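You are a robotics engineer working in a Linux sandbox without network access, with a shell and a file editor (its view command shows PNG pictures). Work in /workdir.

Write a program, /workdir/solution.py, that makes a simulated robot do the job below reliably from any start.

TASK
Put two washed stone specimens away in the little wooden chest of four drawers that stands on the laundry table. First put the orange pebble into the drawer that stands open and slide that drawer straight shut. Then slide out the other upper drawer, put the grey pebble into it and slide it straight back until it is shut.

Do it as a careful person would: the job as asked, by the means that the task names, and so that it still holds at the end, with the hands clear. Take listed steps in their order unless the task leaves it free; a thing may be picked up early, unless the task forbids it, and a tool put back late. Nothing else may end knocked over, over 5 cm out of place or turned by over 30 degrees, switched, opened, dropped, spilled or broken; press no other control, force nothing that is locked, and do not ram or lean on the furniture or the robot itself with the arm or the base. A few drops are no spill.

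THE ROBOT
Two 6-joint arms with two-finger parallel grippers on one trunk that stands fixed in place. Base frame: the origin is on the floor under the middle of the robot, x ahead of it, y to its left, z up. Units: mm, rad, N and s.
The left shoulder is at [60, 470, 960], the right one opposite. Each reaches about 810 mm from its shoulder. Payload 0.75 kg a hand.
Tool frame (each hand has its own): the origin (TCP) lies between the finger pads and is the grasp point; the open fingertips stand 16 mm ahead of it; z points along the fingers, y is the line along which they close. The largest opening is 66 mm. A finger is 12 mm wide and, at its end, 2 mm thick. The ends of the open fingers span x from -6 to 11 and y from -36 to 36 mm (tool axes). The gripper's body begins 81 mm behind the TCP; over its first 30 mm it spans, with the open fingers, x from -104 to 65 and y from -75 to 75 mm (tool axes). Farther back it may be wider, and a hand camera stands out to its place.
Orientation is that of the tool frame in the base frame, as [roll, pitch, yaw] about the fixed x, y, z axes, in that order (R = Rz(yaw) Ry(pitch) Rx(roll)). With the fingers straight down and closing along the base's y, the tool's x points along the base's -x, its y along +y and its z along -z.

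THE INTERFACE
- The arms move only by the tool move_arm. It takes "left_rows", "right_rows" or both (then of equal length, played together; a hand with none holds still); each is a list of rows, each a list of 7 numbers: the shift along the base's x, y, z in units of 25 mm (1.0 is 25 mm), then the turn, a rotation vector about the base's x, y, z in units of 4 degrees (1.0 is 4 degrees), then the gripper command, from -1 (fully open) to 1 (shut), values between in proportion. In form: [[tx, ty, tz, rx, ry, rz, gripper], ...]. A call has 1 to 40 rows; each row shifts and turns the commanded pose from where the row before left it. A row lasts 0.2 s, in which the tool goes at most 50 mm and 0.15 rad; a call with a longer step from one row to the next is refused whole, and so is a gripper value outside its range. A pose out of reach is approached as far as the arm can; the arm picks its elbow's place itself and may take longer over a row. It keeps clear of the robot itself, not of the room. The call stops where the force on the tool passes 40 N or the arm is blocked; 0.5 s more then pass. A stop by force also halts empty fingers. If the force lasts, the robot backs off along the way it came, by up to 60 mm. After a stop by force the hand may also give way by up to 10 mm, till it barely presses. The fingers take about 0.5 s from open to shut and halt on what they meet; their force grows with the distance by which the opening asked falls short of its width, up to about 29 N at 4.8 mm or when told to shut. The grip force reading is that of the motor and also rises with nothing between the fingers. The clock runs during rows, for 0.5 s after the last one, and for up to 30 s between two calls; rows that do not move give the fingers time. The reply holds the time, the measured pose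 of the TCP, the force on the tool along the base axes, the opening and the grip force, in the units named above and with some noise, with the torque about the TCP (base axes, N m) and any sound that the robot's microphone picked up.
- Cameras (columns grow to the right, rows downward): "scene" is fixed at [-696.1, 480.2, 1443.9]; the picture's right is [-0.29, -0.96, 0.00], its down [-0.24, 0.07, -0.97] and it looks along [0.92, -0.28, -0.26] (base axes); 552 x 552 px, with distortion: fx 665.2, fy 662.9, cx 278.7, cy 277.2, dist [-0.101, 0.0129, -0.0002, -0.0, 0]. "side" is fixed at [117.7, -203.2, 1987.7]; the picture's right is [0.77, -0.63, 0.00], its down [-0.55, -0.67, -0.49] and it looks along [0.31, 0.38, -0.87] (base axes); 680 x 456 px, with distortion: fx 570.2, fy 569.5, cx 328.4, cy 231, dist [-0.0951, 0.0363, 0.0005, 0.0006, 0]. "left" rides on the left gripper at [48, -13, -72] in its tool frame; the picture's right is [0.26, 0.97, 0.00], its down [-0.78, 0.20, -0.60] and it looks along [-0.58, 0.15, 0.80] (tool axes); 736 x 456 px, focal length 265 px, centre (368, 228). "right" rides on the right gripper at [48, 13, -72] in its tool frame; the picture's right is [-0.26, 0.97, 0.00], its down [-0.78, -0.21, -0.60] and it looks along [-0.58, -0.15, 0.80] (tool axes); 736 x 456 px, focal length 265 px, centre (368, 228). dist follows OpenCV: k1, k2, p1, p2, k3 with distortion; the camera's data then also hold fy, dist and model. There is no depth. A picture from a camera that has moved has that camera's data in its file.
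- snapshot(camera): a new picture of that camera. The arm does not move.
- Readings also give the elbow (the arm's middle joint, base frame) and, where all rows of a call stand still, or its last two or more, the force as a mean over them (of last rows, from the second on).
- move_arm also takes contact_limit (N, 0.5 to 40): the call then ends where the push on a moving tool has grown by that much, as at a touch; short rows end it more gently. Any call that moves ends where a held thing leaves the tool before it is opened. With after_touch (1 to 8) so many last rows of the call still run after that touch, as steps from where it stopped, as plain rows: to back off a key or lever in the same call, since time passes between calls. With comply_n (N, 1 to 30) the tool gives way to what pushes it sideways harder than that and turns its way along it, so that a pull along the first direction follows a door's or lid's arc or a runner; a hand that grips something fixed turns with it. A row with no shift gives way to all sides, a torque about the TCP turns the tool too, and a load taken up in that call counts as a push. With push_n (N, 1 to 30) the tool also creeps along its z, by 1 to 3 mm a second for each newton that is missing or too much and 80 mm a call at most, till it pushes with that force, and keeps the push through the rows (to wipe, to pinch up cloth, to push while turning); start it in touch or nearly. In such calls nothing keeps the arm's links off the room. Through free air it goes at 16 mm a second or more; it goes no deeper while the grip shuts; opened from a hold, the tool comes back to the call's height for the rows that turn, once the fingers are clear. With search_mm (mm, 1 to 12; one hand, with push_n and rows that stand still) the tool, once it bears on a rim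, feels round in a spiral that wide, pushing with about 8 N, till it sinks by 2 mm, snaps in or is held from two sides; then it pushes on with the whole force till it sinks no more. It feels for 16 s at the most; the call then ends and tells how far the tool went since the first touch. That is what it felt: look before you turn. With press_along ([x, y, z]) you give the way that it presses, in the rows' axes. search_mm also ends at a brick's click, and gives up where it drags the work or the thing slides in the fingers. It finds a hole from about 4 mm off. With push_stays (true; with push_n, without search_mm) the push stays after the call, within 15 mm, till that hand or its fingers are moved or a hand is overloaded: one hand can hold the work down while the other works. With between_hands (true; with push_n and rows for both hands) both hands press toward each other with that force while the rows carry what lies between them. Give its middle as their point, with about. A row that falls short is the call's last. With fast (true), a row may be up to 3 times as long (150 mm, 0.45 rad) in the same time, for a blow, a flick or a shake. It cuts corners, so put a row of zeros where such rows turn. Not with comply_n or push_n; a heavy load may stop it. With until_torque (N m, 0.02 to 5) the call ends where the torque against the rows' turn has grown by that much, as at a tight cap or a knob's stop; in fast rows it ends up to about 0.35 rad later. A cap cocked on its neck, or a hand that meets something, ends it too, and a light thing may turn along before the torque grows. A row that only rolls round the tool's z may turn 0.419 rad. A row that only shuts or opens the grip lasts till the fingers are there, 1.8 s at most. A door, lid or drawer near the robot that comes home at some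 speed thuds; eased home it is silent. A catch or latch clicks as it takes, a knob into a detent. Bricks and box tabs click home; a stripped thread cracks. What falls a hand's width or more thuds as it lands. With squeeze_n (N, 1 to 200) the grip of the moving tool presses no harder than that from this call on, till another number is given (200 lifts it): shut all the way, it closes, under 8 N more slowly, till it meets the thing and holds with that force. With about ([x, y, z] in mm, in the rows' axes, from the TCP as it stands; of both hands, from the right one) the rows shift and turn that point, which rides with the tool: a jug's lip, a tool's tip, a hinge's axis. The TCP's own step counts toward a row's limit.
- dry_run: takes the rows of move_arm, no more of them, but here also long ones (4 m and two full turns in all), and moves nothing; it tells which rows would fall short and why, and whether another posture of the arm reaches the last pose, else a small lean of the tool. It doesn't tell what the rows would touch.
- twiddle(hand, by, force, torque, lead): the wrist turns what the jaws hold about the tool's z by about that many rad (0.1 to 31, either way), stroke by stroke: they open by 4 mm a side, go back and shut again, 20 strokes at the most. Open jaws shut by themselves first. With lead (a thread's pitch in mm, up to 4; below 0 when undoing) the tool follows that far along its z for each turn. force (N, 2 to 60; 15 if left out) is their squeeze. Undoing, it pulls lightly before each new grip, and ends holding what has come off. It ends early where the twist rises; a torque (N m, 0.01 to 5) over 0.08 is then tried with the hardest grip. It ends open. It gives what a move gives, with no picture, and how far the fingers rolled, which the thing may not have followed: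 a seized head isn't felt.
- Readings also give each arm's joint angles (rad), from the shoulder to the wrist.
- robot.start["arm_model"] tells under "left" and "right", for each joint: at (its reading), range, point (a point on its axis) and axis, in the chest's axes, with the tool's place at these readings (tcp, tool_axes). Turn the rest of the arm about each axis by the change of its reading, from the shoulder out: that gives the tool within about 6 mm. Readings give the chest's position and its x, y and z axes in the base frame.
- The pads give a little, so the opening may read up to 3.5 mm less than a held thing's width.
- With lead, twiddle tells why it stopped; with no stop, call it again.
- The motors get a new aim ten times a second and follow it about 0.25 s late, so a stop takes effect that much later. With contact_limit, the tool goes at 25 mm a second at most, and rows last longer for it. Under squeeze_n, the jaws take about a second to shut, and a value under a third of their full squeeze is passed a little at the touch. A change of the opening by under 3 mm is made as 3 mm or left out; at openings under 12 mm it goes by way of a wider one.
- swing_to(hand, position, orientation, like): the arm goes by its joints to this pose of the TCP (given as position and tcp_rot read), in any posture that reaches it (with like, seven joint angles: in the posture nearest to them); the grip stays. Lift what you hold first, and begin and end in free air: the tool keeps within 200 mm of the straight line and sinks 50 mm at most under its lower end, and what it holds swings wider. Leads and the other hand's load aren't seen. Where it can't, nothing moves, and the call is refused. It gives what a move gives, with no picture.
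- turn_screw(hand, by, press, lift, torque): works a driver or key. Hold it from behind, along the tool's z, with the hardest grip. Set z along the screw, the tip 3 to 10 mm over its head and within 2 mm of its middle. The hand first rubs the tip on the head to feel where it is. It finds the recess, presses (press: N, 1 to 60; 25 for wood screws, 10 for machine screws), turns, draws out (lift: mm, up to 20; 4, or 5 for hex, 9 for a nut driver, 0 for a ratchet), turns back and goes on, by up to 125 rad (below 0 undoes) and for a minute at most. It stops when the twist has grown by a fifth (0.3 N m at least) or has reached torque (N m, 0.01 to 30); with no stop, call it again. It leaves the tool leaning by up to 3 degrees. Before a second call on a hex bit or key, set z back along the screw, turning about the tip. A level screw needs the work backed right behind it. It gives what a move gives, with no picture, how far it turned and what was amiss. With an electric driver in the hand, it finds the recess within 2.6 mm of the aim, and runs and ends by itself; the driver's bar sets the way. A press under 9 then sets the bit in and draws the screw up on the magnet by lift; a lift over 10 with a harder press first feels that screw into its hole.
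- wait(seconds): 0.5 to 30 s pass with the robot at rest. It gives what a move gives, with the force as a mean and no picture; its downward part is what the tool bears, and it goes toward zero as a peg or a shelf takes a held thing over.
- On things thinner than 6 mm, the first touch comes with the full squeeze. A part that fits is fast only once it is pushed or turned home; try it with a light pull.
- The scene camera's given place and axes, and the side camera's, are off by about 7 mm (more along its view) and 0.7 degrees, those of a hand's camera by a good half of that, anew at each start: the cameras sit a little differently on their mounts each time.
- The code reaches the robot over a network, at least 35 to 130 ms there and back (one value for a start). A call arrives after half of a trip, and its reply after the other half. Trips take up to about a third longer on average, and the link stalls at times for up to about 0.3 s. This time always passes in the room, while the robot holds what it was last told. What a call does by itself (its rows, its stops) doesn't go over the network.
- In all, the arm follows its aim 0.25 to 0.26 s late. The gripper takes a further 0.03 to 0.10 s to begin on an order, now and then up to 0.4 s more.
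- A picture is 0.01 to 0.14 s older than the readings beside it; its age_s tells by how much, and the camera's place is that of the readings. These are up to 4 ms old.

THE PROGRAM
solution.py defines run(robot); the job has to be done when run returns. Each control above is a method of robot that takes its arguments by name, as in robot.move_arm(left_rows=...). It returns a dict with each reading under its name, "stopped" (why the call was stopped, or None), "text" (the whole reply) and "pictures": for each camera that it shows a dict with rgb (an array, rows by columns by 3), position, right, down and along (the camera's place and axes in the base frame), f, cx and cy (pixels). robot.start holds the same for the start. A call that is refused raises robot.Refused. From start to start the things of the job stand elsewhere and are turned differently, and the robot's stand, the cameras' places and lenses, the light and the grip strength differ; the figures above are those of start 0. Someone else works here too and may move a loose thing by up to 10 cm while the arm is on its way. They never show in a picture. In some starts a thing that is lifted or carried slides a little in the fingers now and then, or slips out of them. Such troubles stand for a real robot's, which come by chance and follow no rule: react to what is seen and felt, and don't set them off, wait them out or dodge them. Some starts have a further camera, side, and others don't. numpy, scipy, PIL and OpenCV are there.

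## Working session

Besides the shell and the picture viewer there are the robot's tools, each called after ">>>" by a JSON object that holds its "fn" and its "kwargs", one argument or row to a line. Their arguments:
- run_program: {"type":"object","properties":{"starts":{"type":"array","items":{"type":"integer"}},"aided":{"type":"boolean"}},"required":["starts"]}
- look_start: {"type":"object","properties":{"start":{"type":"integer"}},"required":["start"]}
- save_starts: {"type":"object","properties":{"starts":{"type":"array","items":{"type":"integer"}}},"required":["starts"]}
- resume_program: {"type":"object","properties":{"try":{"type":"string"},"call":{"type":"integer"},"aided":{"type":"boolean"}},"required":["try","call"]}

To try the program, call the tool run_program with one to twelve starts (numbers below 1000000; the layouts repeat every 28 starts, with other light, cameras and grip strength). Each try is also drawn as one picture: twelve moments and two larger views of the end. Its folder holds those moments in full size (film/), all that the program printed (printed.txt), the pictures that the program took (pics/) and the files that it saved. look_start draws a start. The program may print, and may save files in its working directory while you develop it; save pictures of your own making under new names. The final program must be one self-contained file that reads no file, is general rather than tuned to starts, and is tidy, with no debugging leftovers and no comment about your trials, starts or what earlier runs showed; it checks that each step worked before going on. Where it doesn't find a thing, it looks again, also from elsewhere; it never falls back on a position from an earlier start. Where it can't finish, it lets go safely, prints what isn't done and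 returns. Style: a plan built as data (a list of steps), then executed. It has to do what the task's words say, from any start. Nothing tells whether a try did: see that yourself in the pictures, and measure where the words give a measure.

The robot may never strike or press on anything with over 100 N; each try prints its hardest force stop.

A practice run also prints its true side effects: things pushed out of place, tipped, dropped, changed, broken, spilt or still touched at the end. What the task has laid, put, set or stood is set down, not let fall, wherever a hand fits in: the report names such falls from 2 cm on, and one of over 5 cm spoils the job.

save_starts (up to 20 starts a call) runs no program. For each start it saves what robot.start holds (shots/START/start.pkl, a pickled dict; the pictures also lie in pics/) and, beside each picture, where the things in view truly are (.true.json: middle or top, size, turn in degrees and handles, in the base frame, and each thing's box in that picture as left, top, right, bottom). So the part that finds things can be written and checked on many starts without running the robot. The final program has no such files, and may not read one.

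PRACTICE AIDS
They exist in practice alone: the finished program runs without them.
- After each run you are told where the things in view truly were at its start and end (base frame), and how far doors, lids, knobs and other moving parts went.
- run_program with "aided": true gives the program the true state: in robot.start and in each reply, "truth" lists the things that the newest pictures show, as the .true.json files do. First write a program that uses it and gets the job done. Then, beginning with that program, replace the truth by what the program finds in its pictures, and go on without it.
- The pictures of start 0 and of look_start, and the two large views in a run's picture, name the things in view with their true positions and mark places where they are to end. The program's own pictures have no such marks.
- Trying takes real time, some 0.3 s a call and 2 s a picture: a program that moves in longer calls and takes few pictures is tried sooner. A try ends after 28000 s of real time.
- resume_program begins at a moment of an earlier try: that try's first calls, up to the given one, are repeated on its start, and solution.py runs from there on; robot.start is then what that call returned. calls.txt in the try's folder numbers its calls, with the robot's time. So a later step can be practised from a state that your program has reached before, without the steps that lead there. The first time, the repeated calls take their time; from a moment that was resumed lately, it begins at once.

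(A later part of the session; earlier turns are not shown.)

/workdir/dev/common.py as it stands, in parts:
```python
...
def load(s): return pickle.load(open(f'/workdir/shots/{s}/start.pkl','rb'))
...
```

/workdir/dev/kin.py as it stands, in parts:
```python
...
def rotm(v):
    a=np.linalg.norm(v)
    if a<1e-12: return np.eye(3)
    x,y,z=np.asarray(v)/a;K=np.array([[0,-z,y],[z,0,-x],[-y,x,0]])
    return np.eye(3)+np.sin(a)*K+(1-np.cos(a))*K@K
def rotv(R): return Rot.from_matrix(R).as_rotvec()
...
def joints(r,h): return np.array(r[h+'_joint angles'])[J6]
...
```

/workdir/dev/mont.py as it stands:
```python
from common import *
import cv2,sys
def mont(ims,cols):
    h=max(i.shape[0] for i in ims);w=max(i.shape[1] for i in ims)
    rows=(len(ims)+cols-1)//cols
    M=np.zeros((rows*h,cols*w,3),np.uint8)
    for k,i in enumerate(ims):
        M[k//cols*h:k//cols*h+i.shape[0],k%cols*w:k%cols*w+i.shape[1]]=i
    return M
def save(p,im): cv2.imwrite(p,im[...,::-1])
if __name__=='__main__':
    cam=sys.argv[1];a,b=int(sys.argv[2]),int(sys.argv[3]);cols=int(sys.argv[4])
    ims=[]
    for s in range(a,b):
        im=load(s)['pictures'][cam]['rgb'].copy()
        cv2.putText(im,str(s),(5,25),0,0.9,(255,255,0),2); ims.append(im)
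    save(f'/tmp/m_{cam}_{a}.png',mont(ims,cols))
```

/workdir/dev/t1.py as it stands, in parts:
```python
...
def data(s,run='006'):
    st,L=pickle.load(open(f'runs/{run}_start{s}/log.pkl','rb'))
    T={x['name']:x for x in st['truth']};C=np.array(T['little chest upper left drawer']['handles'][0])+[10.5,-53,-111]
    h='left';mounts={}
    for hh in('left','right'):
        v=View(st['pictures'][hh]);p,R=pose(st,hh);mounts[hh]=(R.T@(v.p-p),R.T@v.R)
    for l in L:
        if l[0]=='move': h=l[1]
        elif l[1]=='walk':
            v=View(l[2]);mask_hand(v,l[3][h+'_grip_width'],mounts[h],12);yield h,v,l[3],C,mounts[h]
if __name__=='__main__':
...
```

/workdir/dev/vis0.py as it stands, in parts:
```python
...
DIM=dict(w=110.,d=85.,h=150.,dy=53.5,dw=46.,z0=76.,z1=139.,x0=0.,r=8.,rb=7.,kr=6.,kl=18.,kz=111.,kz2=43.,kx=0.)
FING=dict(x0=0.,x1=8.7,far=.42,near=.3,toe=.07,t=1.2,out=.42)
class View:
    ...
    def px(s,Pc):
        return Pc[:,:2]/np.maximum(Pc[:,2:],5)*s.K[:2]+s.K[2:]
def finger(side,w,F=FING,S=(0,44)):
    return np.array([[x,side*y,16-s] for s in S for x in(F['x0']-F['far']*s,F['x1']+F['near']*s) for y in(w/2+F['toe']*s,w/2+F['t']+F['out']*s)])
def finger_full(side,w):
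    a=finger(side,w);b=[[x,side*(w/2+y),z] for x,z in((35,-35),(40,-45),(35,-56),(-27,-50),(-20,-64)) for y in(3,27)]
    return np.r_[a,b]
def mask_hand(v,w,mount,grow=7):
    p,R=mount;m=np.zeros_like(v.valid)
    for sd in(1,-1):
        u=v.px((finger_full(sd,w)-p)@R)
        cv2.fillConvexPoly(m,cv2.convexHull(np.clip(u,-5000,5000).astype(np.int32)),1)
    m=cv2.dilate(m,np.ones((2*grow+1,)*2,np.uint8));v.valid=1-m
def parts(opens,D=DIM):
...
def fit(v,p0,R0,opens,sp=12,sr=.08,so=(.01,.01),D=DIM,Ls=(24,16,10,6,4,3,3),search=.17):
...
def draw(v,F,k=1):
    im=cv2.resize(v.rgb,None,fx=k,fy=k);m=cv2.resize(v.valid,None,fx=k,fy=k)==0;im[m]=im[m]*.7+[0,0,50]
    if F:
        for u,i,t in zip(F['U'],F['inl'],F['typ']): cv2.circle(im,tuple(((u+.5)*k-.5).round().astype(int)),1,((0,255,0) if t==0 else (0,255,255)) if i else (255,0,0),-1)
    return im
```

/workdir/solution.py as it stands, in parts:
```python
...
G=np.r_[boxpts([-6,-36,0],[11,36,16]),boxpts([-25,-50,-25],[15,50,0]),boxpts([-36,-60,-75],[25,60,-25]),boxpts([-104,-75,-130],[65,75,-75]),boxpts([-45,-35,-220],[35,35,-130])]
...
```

```bash
cd /workdir; python3 - <<'E'
import re
s=open('dev/vis0.py').read()
s=s.replace("FING=dict(x0=0.,x1=8.7,far=.42,near=.3,toe=.07,t=1.2,out=.42)","FING=dict(x0=-1.55,x1=8.13,far=.361,near=.202,toe=.099,t=2.05,out=.435)")
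s=s.replace("""        u=v.px((finger_full(sd,w)-p)@R)
        cv2.fillConvexPoly(m,cv2.convexHull(np.clip(u,-5000,5000).astype(np.int32)),1)""","""        for V in(finger(sd,w,FING,(0,56)),np.array([[x,sd*(w/2+y),z] for x,z in((18,-33),(25,-38),(28,-45),(26,-52),(19,-57),(19,-66),(-24,-62),(-26,-48),(-22,-38)) for y in(5.5,28)])):
            u=v.px((V-p)@R)
            cv2.fillConvexPoly(m,cv2.convexHull(np.clip(u,-5000,5000).astype(np.int32)),1)""")
open('dev/vis0.py','w').write(s)
s=open('dev/t1.py').read()
s=s.replace("mounts[hh]=(R.T@(v.p-p),R.T@v.R)","mounts[hh]=pickle.load(open('dev/mounts.pkl','rb'))[1][(100+s,hh)];nom[hh]=(R.T@(v.p-p),R.T@v.R)").replace("mounts={}","mounts={};nom={}")
s=s.replace("v=View(l[2]);mask_hand(v,l[3][h+'_grip_width'],mounts[h],12)","v=View(l[2]);Rr=v.R@nom[h][1].T;pr=v.p-Rr@nom[h][0];v.p=pr+Rr@mounts[h][0];v.R=Rr@mounts[h][1];mask_hand(v,l[3][h+'_grip_width'],mounts[h],3)")
open('dev/t1.py','w').write(s)
E
cat > dev/t4.py <<'E'
from t1 import *
import vis0
np.set_printoptions(linewidth=200,suppress=True,precision=2)
A=[(s,)+x for s in(29,8,21) for x in data(s)]
D=dict(DIM);free=['dw','z0','z1','x0','r','rb','kr','kl','kz','kz2','kx','dy','h','d']
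for rep in range(7):
    n=len(free);H=np.eye(n)*.3;b=np.zeros(n);OUT=[];rr=[]
    for s,h,v,r,C,m in A:
        F=fit(v,v.p-C,v.R,(0,55),D=D)
        if F is None or F['inl'].sum()<40: continue
        OUT.append((s,h,v,r,C,m,F))
        def pr(D):
            P=parts(F['o'],D);X=np.array([P[a][1][i]*(1-t)+P[a][1][j]*t for a,i,j,t in zip(F['part'],F['i0'],F['i1'],F['t'])]);return (v.px((X-F['p'])@F['R'])*F['N']).sum(1)
        p0=pr(D);res=F['tgt']-p0;Jd=np.array([(pr({**D,k:D[k]+.01})-p0)/.01 for k in free]).T;Jp=F['J'][:,:6]
        w=F['good']/(1+(res/(1.5 if rep<3 else .8))**2)**2
        Hp=Jp.T@(Jp*w[:,None])+np.diag([1/100]*3+[1/.08**2]*3);B=Jd.T@(Jp*w[:,None]);G=B@np.linalg.inv(Hp)
        H+=Jd.T@(Jd*w[:,None])-G@B.T;b+=Jd.T@(w*res)-G@(Jp.T@(w*res));rr+=list(res[F['good']])
    d=np.linalg.solve(H,b)
    for k,e in zip(free,d): D[k]+=e
    print({k:round(float(x),1) for k,x in D.items()},np.percentile(np.abs(rr),[50,80,95]))
print(np.sqrt(np.diag(np.linalg.inv(H))))
pickle.dump((D,[(s,h,r,C,m,F,v.p,v.R) for s,h,v,r,C,m,F in OUT]),open('/tmp/out.pkl','wb'))
save('/tmp/c.png',mont([draw(o[2],o[6]) for o in sorted(OUT,key=lambda o:-len(o[6]['inl']))[:18:3]],2))
E
python3 dev/t4.py
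```

```text
{'w': 110.0, 'd': 85.7, 'h': 149.7, 'dy': 53.7, 'dw': 47.6, 'z0': 76.0, 'z1': 139.4, 'x0': -1.1, 'r': 9.8, 'rb': 6.1, 'kr': 5.7, 'kl': 17.3, 'kz': 110.8, 'kz2': 42.6, 'kx': -1.2} [0.21 1.02 2.33]
{'w': 110.0, 'd': 85.6, 'h': 149.6, 'dy': 53.8, 'dw': 47.8, 'z0': 76.1, 'z1': 139.5, 'x0': -1.6, 'r': 10.4, 'rb': 6.1, 'kr': 5.6, 'kl': 17.3, 'kz': 110.9, 'kz2': 42.5, 'kx': -1.4} [0.15 0.43 1.31]
{'w': 110.0, 'd': 85.6, 'h': 149.6, 'dy': 53.8, 'dw': 47.8, 'z0': 76.1, 'z1': 139.6, 'x0': -1.8, 'r': 10.5, 'rb': 6.1, 'kr': 5.6, 'kl': 17.4, 'kz': 110.9, 'kz2': 42.6, 'kx': -1.5} [0.13 0.37 1.22]
{'w': 110.0, 'd': 85.6, 'h': 149.6, 'dy': 53.8, 'dw': 47.9, 'z0': 76.2, 'z1': 139.6, 'x0': -1.8, 'r': 10.7, 'rb': 6.1, 'kr': 5.5, 'kl': 17.4, 'kz': 111.0, 'kz2': 42.6, 'kx': -1.4} [0.13 0.37 1.22]
{'w': 110.0, 'd': 85.6, 'h': 149.6, 'dy': 53.8, 'dw': 47.9, 'z0': 76.2, 'z1': 139.6, 'x0': -1.9, 'r': 10.7, 'rb': 6.1, 'kr': 5.5, 'kl': 17.4, 'kz': 111.0, 'kz2': 42.6, 'kx': -1.4} [0.13 0.37 1.24]
{'w': 110.0, 'd': 85.5, 'h': 149.6, 'dy': 53.8, 'dw': 47.9, 'z0': 76.2, 'z1': 139.6, 'x0': -1.9, 'r': 10.7, 'rb': 6.1, 'kr': 5.5, 'kl': 17.4, 'kz': 111.0, 'kz2': 42.6, 'kx': -1.4} [0.13 0.36 1.2 ]
{'w': 110.0, 'd': 85.5, 'h': 149.6, 'dy': 53.8, 'dw': 47.9, 'z0': 76.2, 'z1': 139.6, 'x0': -1.9, 'r': 10.8, 'rb': 6.1, 'kr': 5.5, 'kl': 17.4, 'kz': 111.0, 'kz2': 42.6, 'kx': -1.4} [0.13 0.36 1.21]
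[0.23 0.28 0.16 0.32 0.66 0.57 0.03 0.19 0.14 0.13 0.2  0.05 0.1  0.46]
```

View /tmp/c.png

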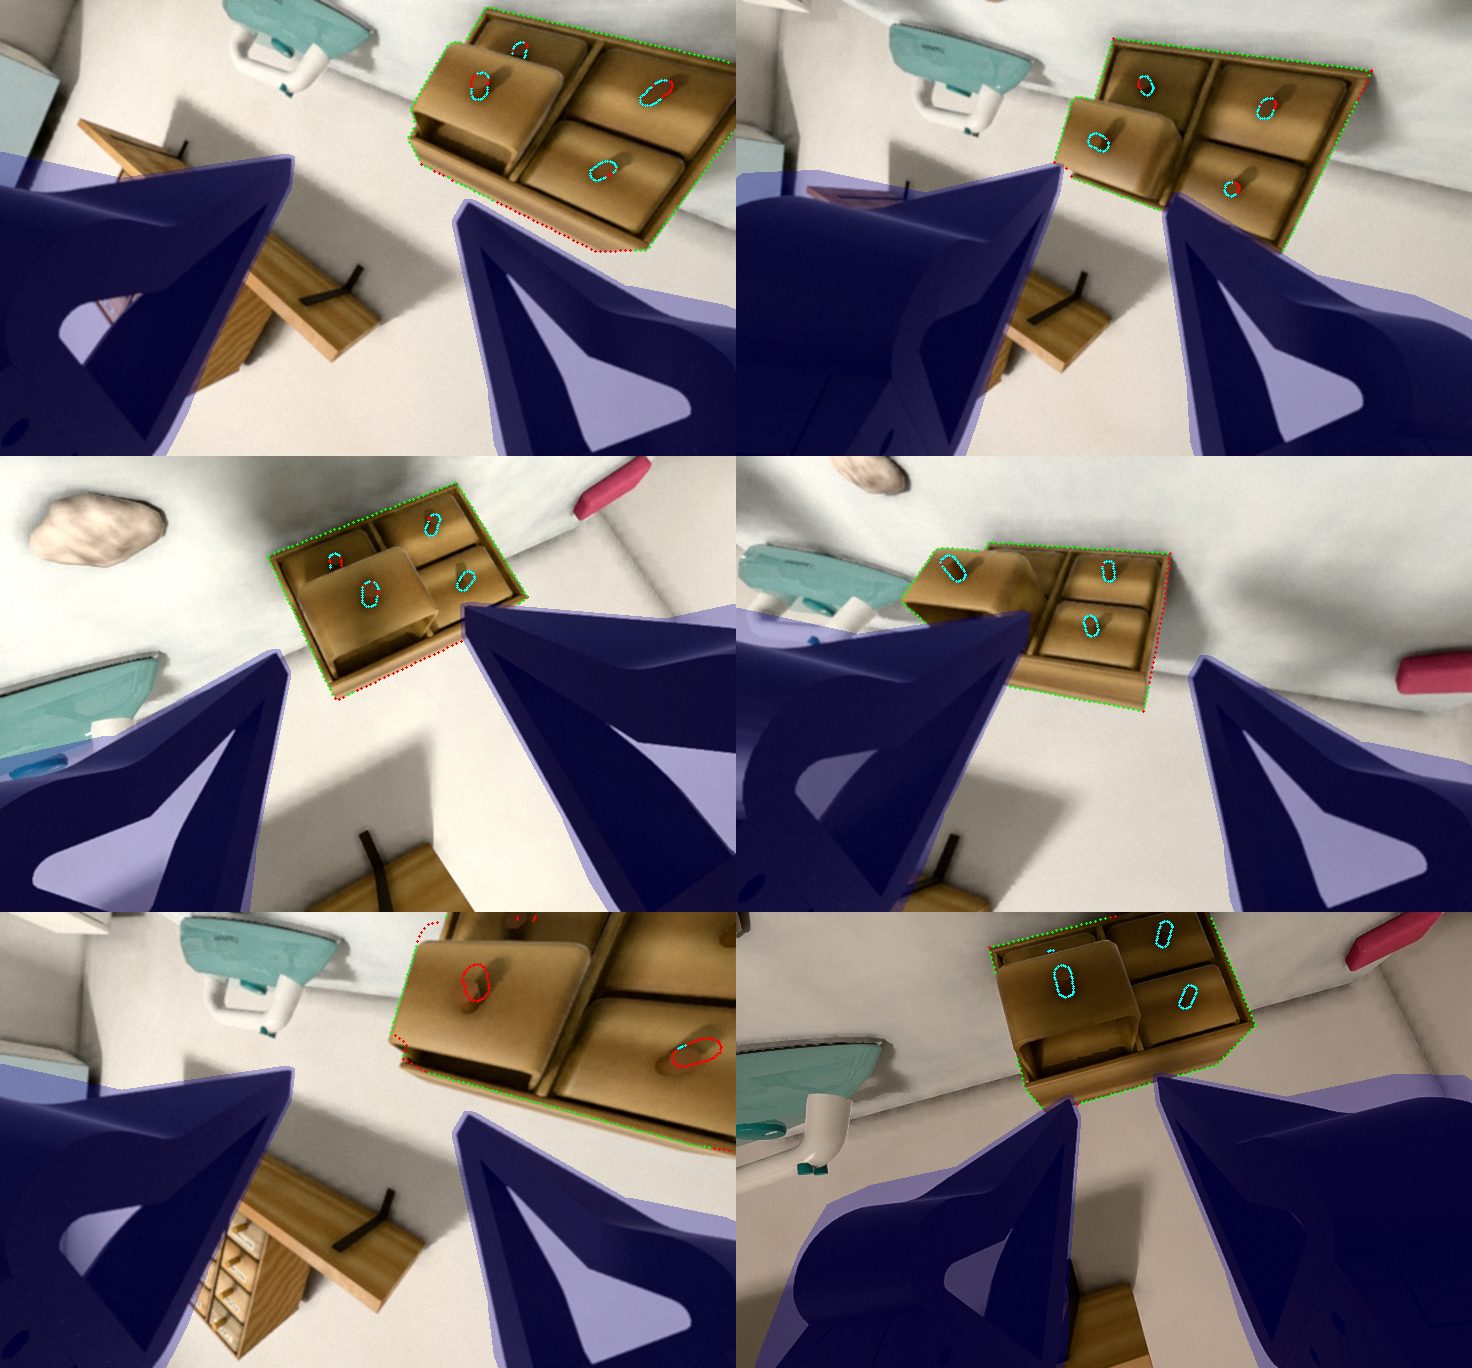

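```bash
cd /workdir; cat > dev/t5.py <<'E'
import pickle
from kin import *
from scipy.optimize import least_squares
np.set_printoptions(linewidth=200,suppress=True,precision=1)
D,OUT=pickle.load(open('/tmp/out.pkl','rb'))
def Rz(a): return rotm([0,0,a])
def Ry(a): return rotm([0,a,0])
def fk(q,h):
    s=1 if h=='right' else -1
    R=Rz(s*q[0])@Ry(q[1]);p=np.array([60,-470*s,960])+R@[60,0,300];R=R@Ry(q[2]);p=p+R@[0,0,300];R=R@Rz(s*q[3])@Ry(q[4])@Rz(s*q[5]);return p+R@[0,0,199.7],R
print('fk',np.mean([fk(joints(o[2],o[1]),o[1])[0]-o[2][o[1]+'_position'] for o in OUT],0),np.std([fk(joints(o[2],o[1]),o[1])[0]-o[2][o[1]+'_position'] for o in OUT],0))
def model(x,o,use):
    s,h,r,C,m,F,vp,vR=o;Rr=vR@m[1].T;pr=vp-Rr@m[0];q=joints(r,h);x=x*use
    p0,R0=fk(q,h);p1,R1=fk(q+x[:6]/57.3,h)
    R=rotm(x[15:18]/57.3)@R1@R0.T@Rr@rotm(x[6:9]/57.3);p=pr+(p1-p0)+x[9:12]+R@x[12:15]
    return np.r_[p+R@m[0]-C-F['p'],rotv(R@m[1]@F['R'].T)]
for key in sorted({(o[0],o[1]) for o in OUT}):
    O=[o for o in OUT if (o[0],o[1])==key and o[5]['inl'].mean()>.75 and o[5]['inl'].sum()>70]
    Ws=[np.linalg.cholesky(np.linalg.inv(np.linalg.inv(o[5]['H'][:6,:6]*9+np.eye(6)*1e-6)+np.diag([.3]*3+[.001]*3)**2)).T for o in O]
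    print(key,len(O))
    for name,g in dict(toolR_baseT=(1,2),baseR_baseT=(4,2),joints=(0,),joints_baseT=(0,2),joints_toolT=(0,3),joints_toolRT=(0,1,3),all=(0,1,2,3)).items():
        use=np.zeros(18)
        for k in g: use[[slice(0,6),slice(6,9),slice(9,12),slice(12,15),slice(15,18)][k]]=1
        f=lambda x:np.concatenate([W@model(x,o,use) for W,o in zip(Ws,O)]+[x/np.r_[[3]*9,[10]*6,[3]*3]])
        S=least_squares(f,np.zeros(18),loss='soft_l1',f_scale=2);print('   %-14s'%name,round(2*S.cost/len(O),1),S.x[use>0])
E
python3 dev/t5.py
```

```text
fk [ 0.2 -0.1 -0. ] [0.2 0.4 0.4]
(8, 'left') 15
   toolR_baseT    83.5 [-1.6 -0.3 -0.3  3.9  3.9 -0.7]
   baseR_baseT    83.0 [ 4.3  4.1 -0.9  1.2 -0.2  1. ]
   joints         26.3 [ 0.1  0.6 -0.5 -1.6  1.3  1.3]
   joints_baseT   9.9 [ 0.7 -0.5  0.7 -1.7  1.4  1.7  7.9 -0.9 -0.4]
   joints_toolT   22.5 [ 0.3  0.3 -0.2 -1.6  1.2  1.3 -1.7  1.2  2.1]
   joints_toolRT  21.7 [ 0.2  0.3 -0.2 -1.7  1.3  0.5  0.1  0.2 -0.8 -1.1  0.9  2.1]
   all            7.5 [ 0.7 -0.3  0.7 -1.7  1.3  0.8  0.1  0.  -0.9  8.3 -1.2  1.8  1.6  0.7  0.6]
(8, 'right') 7
   toolR_baseT    214.5 [ 1.1 -3.8 -4.2 -0.6  3.1  6.8]
   baseR_baseT    129.7 [-0.2  3.6  8.5 -3.2 -4.5  2.6]
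   joints         11.9 [ 1.8  0.3 -0.5 -4.9 -0.1 -2. ]
   joints_baseT   8.2 [ 1.6  0.1 -0.2 -4.9 -0.2 -2.1 -1.1  2.   1.2]
   joints_toolT   8.1 [ 1.7 -0.1 -0.  -4.9 -0.1 -2.  -0.5  2.2  0.2]
   joints_toolRT  6.6 [ 1.7 -0.1 -0.2 -5.  -0.3 -1.2  0.2  0.3 -0.9  0.6  1.5  0.8]
   all            5.9 [ 1.6 -0.3 -0.1 -5.1 -0.3 -1.3  0.1  0.4 -1.  -1.5  2.4 -2.5 -0.1  1.   0.3]
(21, 'left') 12
   toolR_baseT    49.8 [-0.4 -0.8  3.8 -2.4 -0.4  3.6]
   baseR_baseT    48.1 [-2.8 -0.2  3.9  2.4 -1.8 -2.5]
   joints         9.4 [ 0.5 -0.5  0.4 -1.3 -0.1 -2.8]
   joints_baseT   9.0 [ 0.6 -0.4  0.2 -1.3 -0.  -2.8  0.3  1.3  0.2]
   joints_toolT   9.1 [ 0.6 -0.5  0.4 -1.3 -0.1 -2.8 -0.5  0.7 -0. ]
   joints_toolRT  8.8 [ 0.6 -0.5  0.4 -1.3 -0.1 -1.4 -0.1  0.   1.5 -0.5  0.9  0.1]
   all            8.3 [ 0.6 -0.4  0.2 -1.3 -0.1 -1.3 -0.1  0.   1.5 -0.3  1.5 -0.2 -0.6  0.4  0.4]
(21, 'right') 8
   toolR_baseT    130.3 [-0.9 -2.2 -1.8 -9.   8.4  6.3]
   baseR_baseT    105.6 [-8.8  8.9  6.4 -0.6 -2.6  1.5]
   joints         8.3 [ 1.6 -0.3  0.3 -3.2 -0.5  1. ]
   joints_baseT   6.3 [ 1.3  0.1 -0.  -3.2 -0.7  0.9 -2.9  0.3  1.6]
   joints_toolT   6.8 [ 1.5 -0.  -0.  -3.2 -0.5  0.9  0.7  0.2 -1.6]
   joints_toolRT  5.4 [ 1.5 -0.  -0.2 -3.4 -0.6  0.5  0.2  0.3  0.5  2.3 -0.4 -1.2]
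   all            4.4 [ 1.3  0.2 -0.2 -3.4 -0.7  0.4 -0.   0.2  0.6 -2.1  1.4  3.   2.2 -1.4 -0.9]
(29, 'left') 3
   toolR_baseT    16.3 [-0.2  1.4  0.9 -3.3  4.9 -2.3]
   baseR_baseT    24.5 [-3.2  4.8 -1.8  0.8  1.4 -0.6]
   joints         3.6 [-0.2 -0.9  0.9  1.6 -0.1 -2. ]
   joints_baseT   1.3 [-0.3 -0.2  0.4  1.6 -0.3 -1.9 -1.7  2.8  1.9]
   joints_toolT   2.1 [-0.2 -0.3  0.7  1.6 -0.3 -1.7 -2.   1.7 -2.3]
   joints_toolRT  1.2 [-0.3 -0.2  0.8  1.5  0.7 -0.8  1.2  0.   0.8 -2.5 -2.3 -3.7]
   all            0.8 [-0.4 -0.2  0.5  1.7 -0.1 -1.   0.3 -0.1  1.  -2.5  1.4 -1.3 -3.6 -0.4 -2.1]
```

```bash
cd /workdir; ls; ls dev runs; cat dev/common.py dev/kin.py dev/mont.py dev/crop.py
```

```text
dev
pics
runs
shots
solution.py
start0
dev:
__pycache__
band.py
common.py
crop.py
fing.py
kin.py
mont.py
mounts.pkl
summ.py
t1.py
t2.py
t3.py
t4.py
t5.py
vis0.py

runs:
003_start0
004_start0
005_start1
006_start21
006_start29
006_start8
import pickle,json,glob,numpy as np
def load(s): return pickle.load(open(f'/workdir/shots/{s}/start.pkl','rb'))
def truth(s):
    t={}
    for f in glob.glob(f'/workdir/shots/{s}/pics/*.true.json'):
        for x in json.load(open(f))['things']: t.setdefault(x['name'],x)
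    return t
import numpy as np
from scipy.spatial.transform import Rotation as Rot
def unit(v):
    v=np.asarray(v,float);return v/np.linalg.norm(v)
def rotm(v):
    a=np.linalg.norm(v)
    if a<1e-12: return np.eye(3)
    x,y,z=np.asarray(v)/a;K=np.array([[0,-z,y],[z,0,-x],[-y,x,0]])
    return np.eye(3)+np.sin(a)*K+(1-np.cos(a))*K@K
def rotv(R): return Rot.from_matrix(R).as_rotvec()
def frame(z,y):
    z=unit(z);y=np.array(y,float);y=unit(y-z*(y@z))
    return np.c_[np.cross(y,z),y,z]
def pose(r,h): return np.array(r[h+'_position']),Rot.from_euler('xyz',r[h+'_tcp_rot']).as_matrix()
J6=[0,1,3,4,5,6]
def joints(r,h): return np.array(r[h+'_joint angles'])[J6]
class Kin:
    def __init__(s,start,h):
        m=start['arm_model'][h];o=np.array(start['chest position'])
        s.at=np.array(m['at'])[J6];s.rng=np.array(m['range'])[J6]
        s.pt=np.array(m['point'])[J6]+o;s.ax=np.array([unit(a) for a in np.array(m['axis'])[J6]])
        s.tcp=np.array(m['tcp'])+o;s.R=Rot.from_matrix(np.array(m['tool_axes']).T).as_matrix()
    def fk(s,q,jac=False):
        R=np.eye(3);t=np.zeros(3);A=[];P=[]
        for i in range(6):
            A.append(R@s.ax[i]);P.append(R@s.pt[i]+t)
            Q=rotm(s.ax[i]*(q[i]-s.at[i]));t=t+R@(s.pt[i]-Q@s.pt[i]);R=R@Q
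        p=R@s.tcp+t
        if not jac: return p,R@s.R
        A=np.array(A);P=np.array(P)
        return p,R@s.R,np.r_[np.cross(A,p-P).T,A.T]
    def ik(s,p,R,q):
        q=np.array(q,float);W=np.array([1,1,1,200,200,200.])
        for _ in range(60):
            pp,RR,J=s.fk(q,True);e=np.r_[p-pp,rotv(R@RR.T)]*W
            if np.abs(e).max()<0.02: break
            J=J*W[:,None];d=np.linalg.solve(J.T@J+4*np.eye(6),J.T@e)
            q=q+d*min(1,0.3/np.abs(d).max())
            q[2]=max(q[2],0.2)
        return q,np.abs(e).max()
from common import *
import cv2,sys
def mont(ims,cols):
    h=max(i.shape[0] for i in ims);w=max(i.shape[1] for i in ims)
    rows=(len(ims)+cols-1)//cols
    M=np.zeros((rows*h,cols*w,3),np.uint8)
    for k,i in enumerate(ims):
        M[k//cols*h:k//cols*h+i.shape[0],k%cols*w:k%cols*w+i.shape[1]]=i
    return M
def save(p,im): cv2.imwrite(p,im[...,::-1])
if __name__=='__main__':
    cam=sys.argv[1];a,b=int(sys.argv[2]),int(sys.argv[3]);cols=int(sys.argv[4])
    ims=[]
    for s in range(a,b):
        im=load(s)['pictures'][cam]['rgb'].copy()
        cv2.putText(im,str(s),(5,25),0,0.9,(255,255,0),2); ims.append(im)
    save(f'/tmp/m_{cam}_{a}.png',mont(ims,cols))
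from common import *
from mont import mont,save
import cv2
def proj(p,P):
    P=np.atleast_2d(P)-p['position']
    x=P@p['right']/(P@p['along']);y=P@p['down']/(P@p['along'])
    if 'dist' in p:
        k1,k2,p1,p2,k3=p['dist'];r=x*x+y*y;s=1+k1*r+k2*r*r+k3*r**3
        x,y=x*s+2*p1*x*y+p2*(r+2*x*x),y*s+p1*(r+2*y*y)+2*p2*x*y
    return np.c_[p['cx']+p['f']*x,p['cy']+p.get('fy',p['f'])*y]
if __name__=='__main__':
    ims=[]
    for s,c in [(1,'scene'),(2,'scene'),(8,'scene'),(18,'scene'),(22,'scene'),(24,'scene')]:
        d=load(s);t=truth(s);p=d['pictures'][c]
        h=np.array(t['little chest upper left drawer']['handles'][0])+[30,-53,-30]
        u,v=proj(p,h)[0]
        im=cv2.getRectSubPix(p['rgb'],(170,170),(u,v))
        ims.append(cv2.resize(im,None,fx=3.5,fy=3.5,interpolation=cv2.INTER_CUBIC))
    save('/tmp/c.png',mont(ims,3))
```

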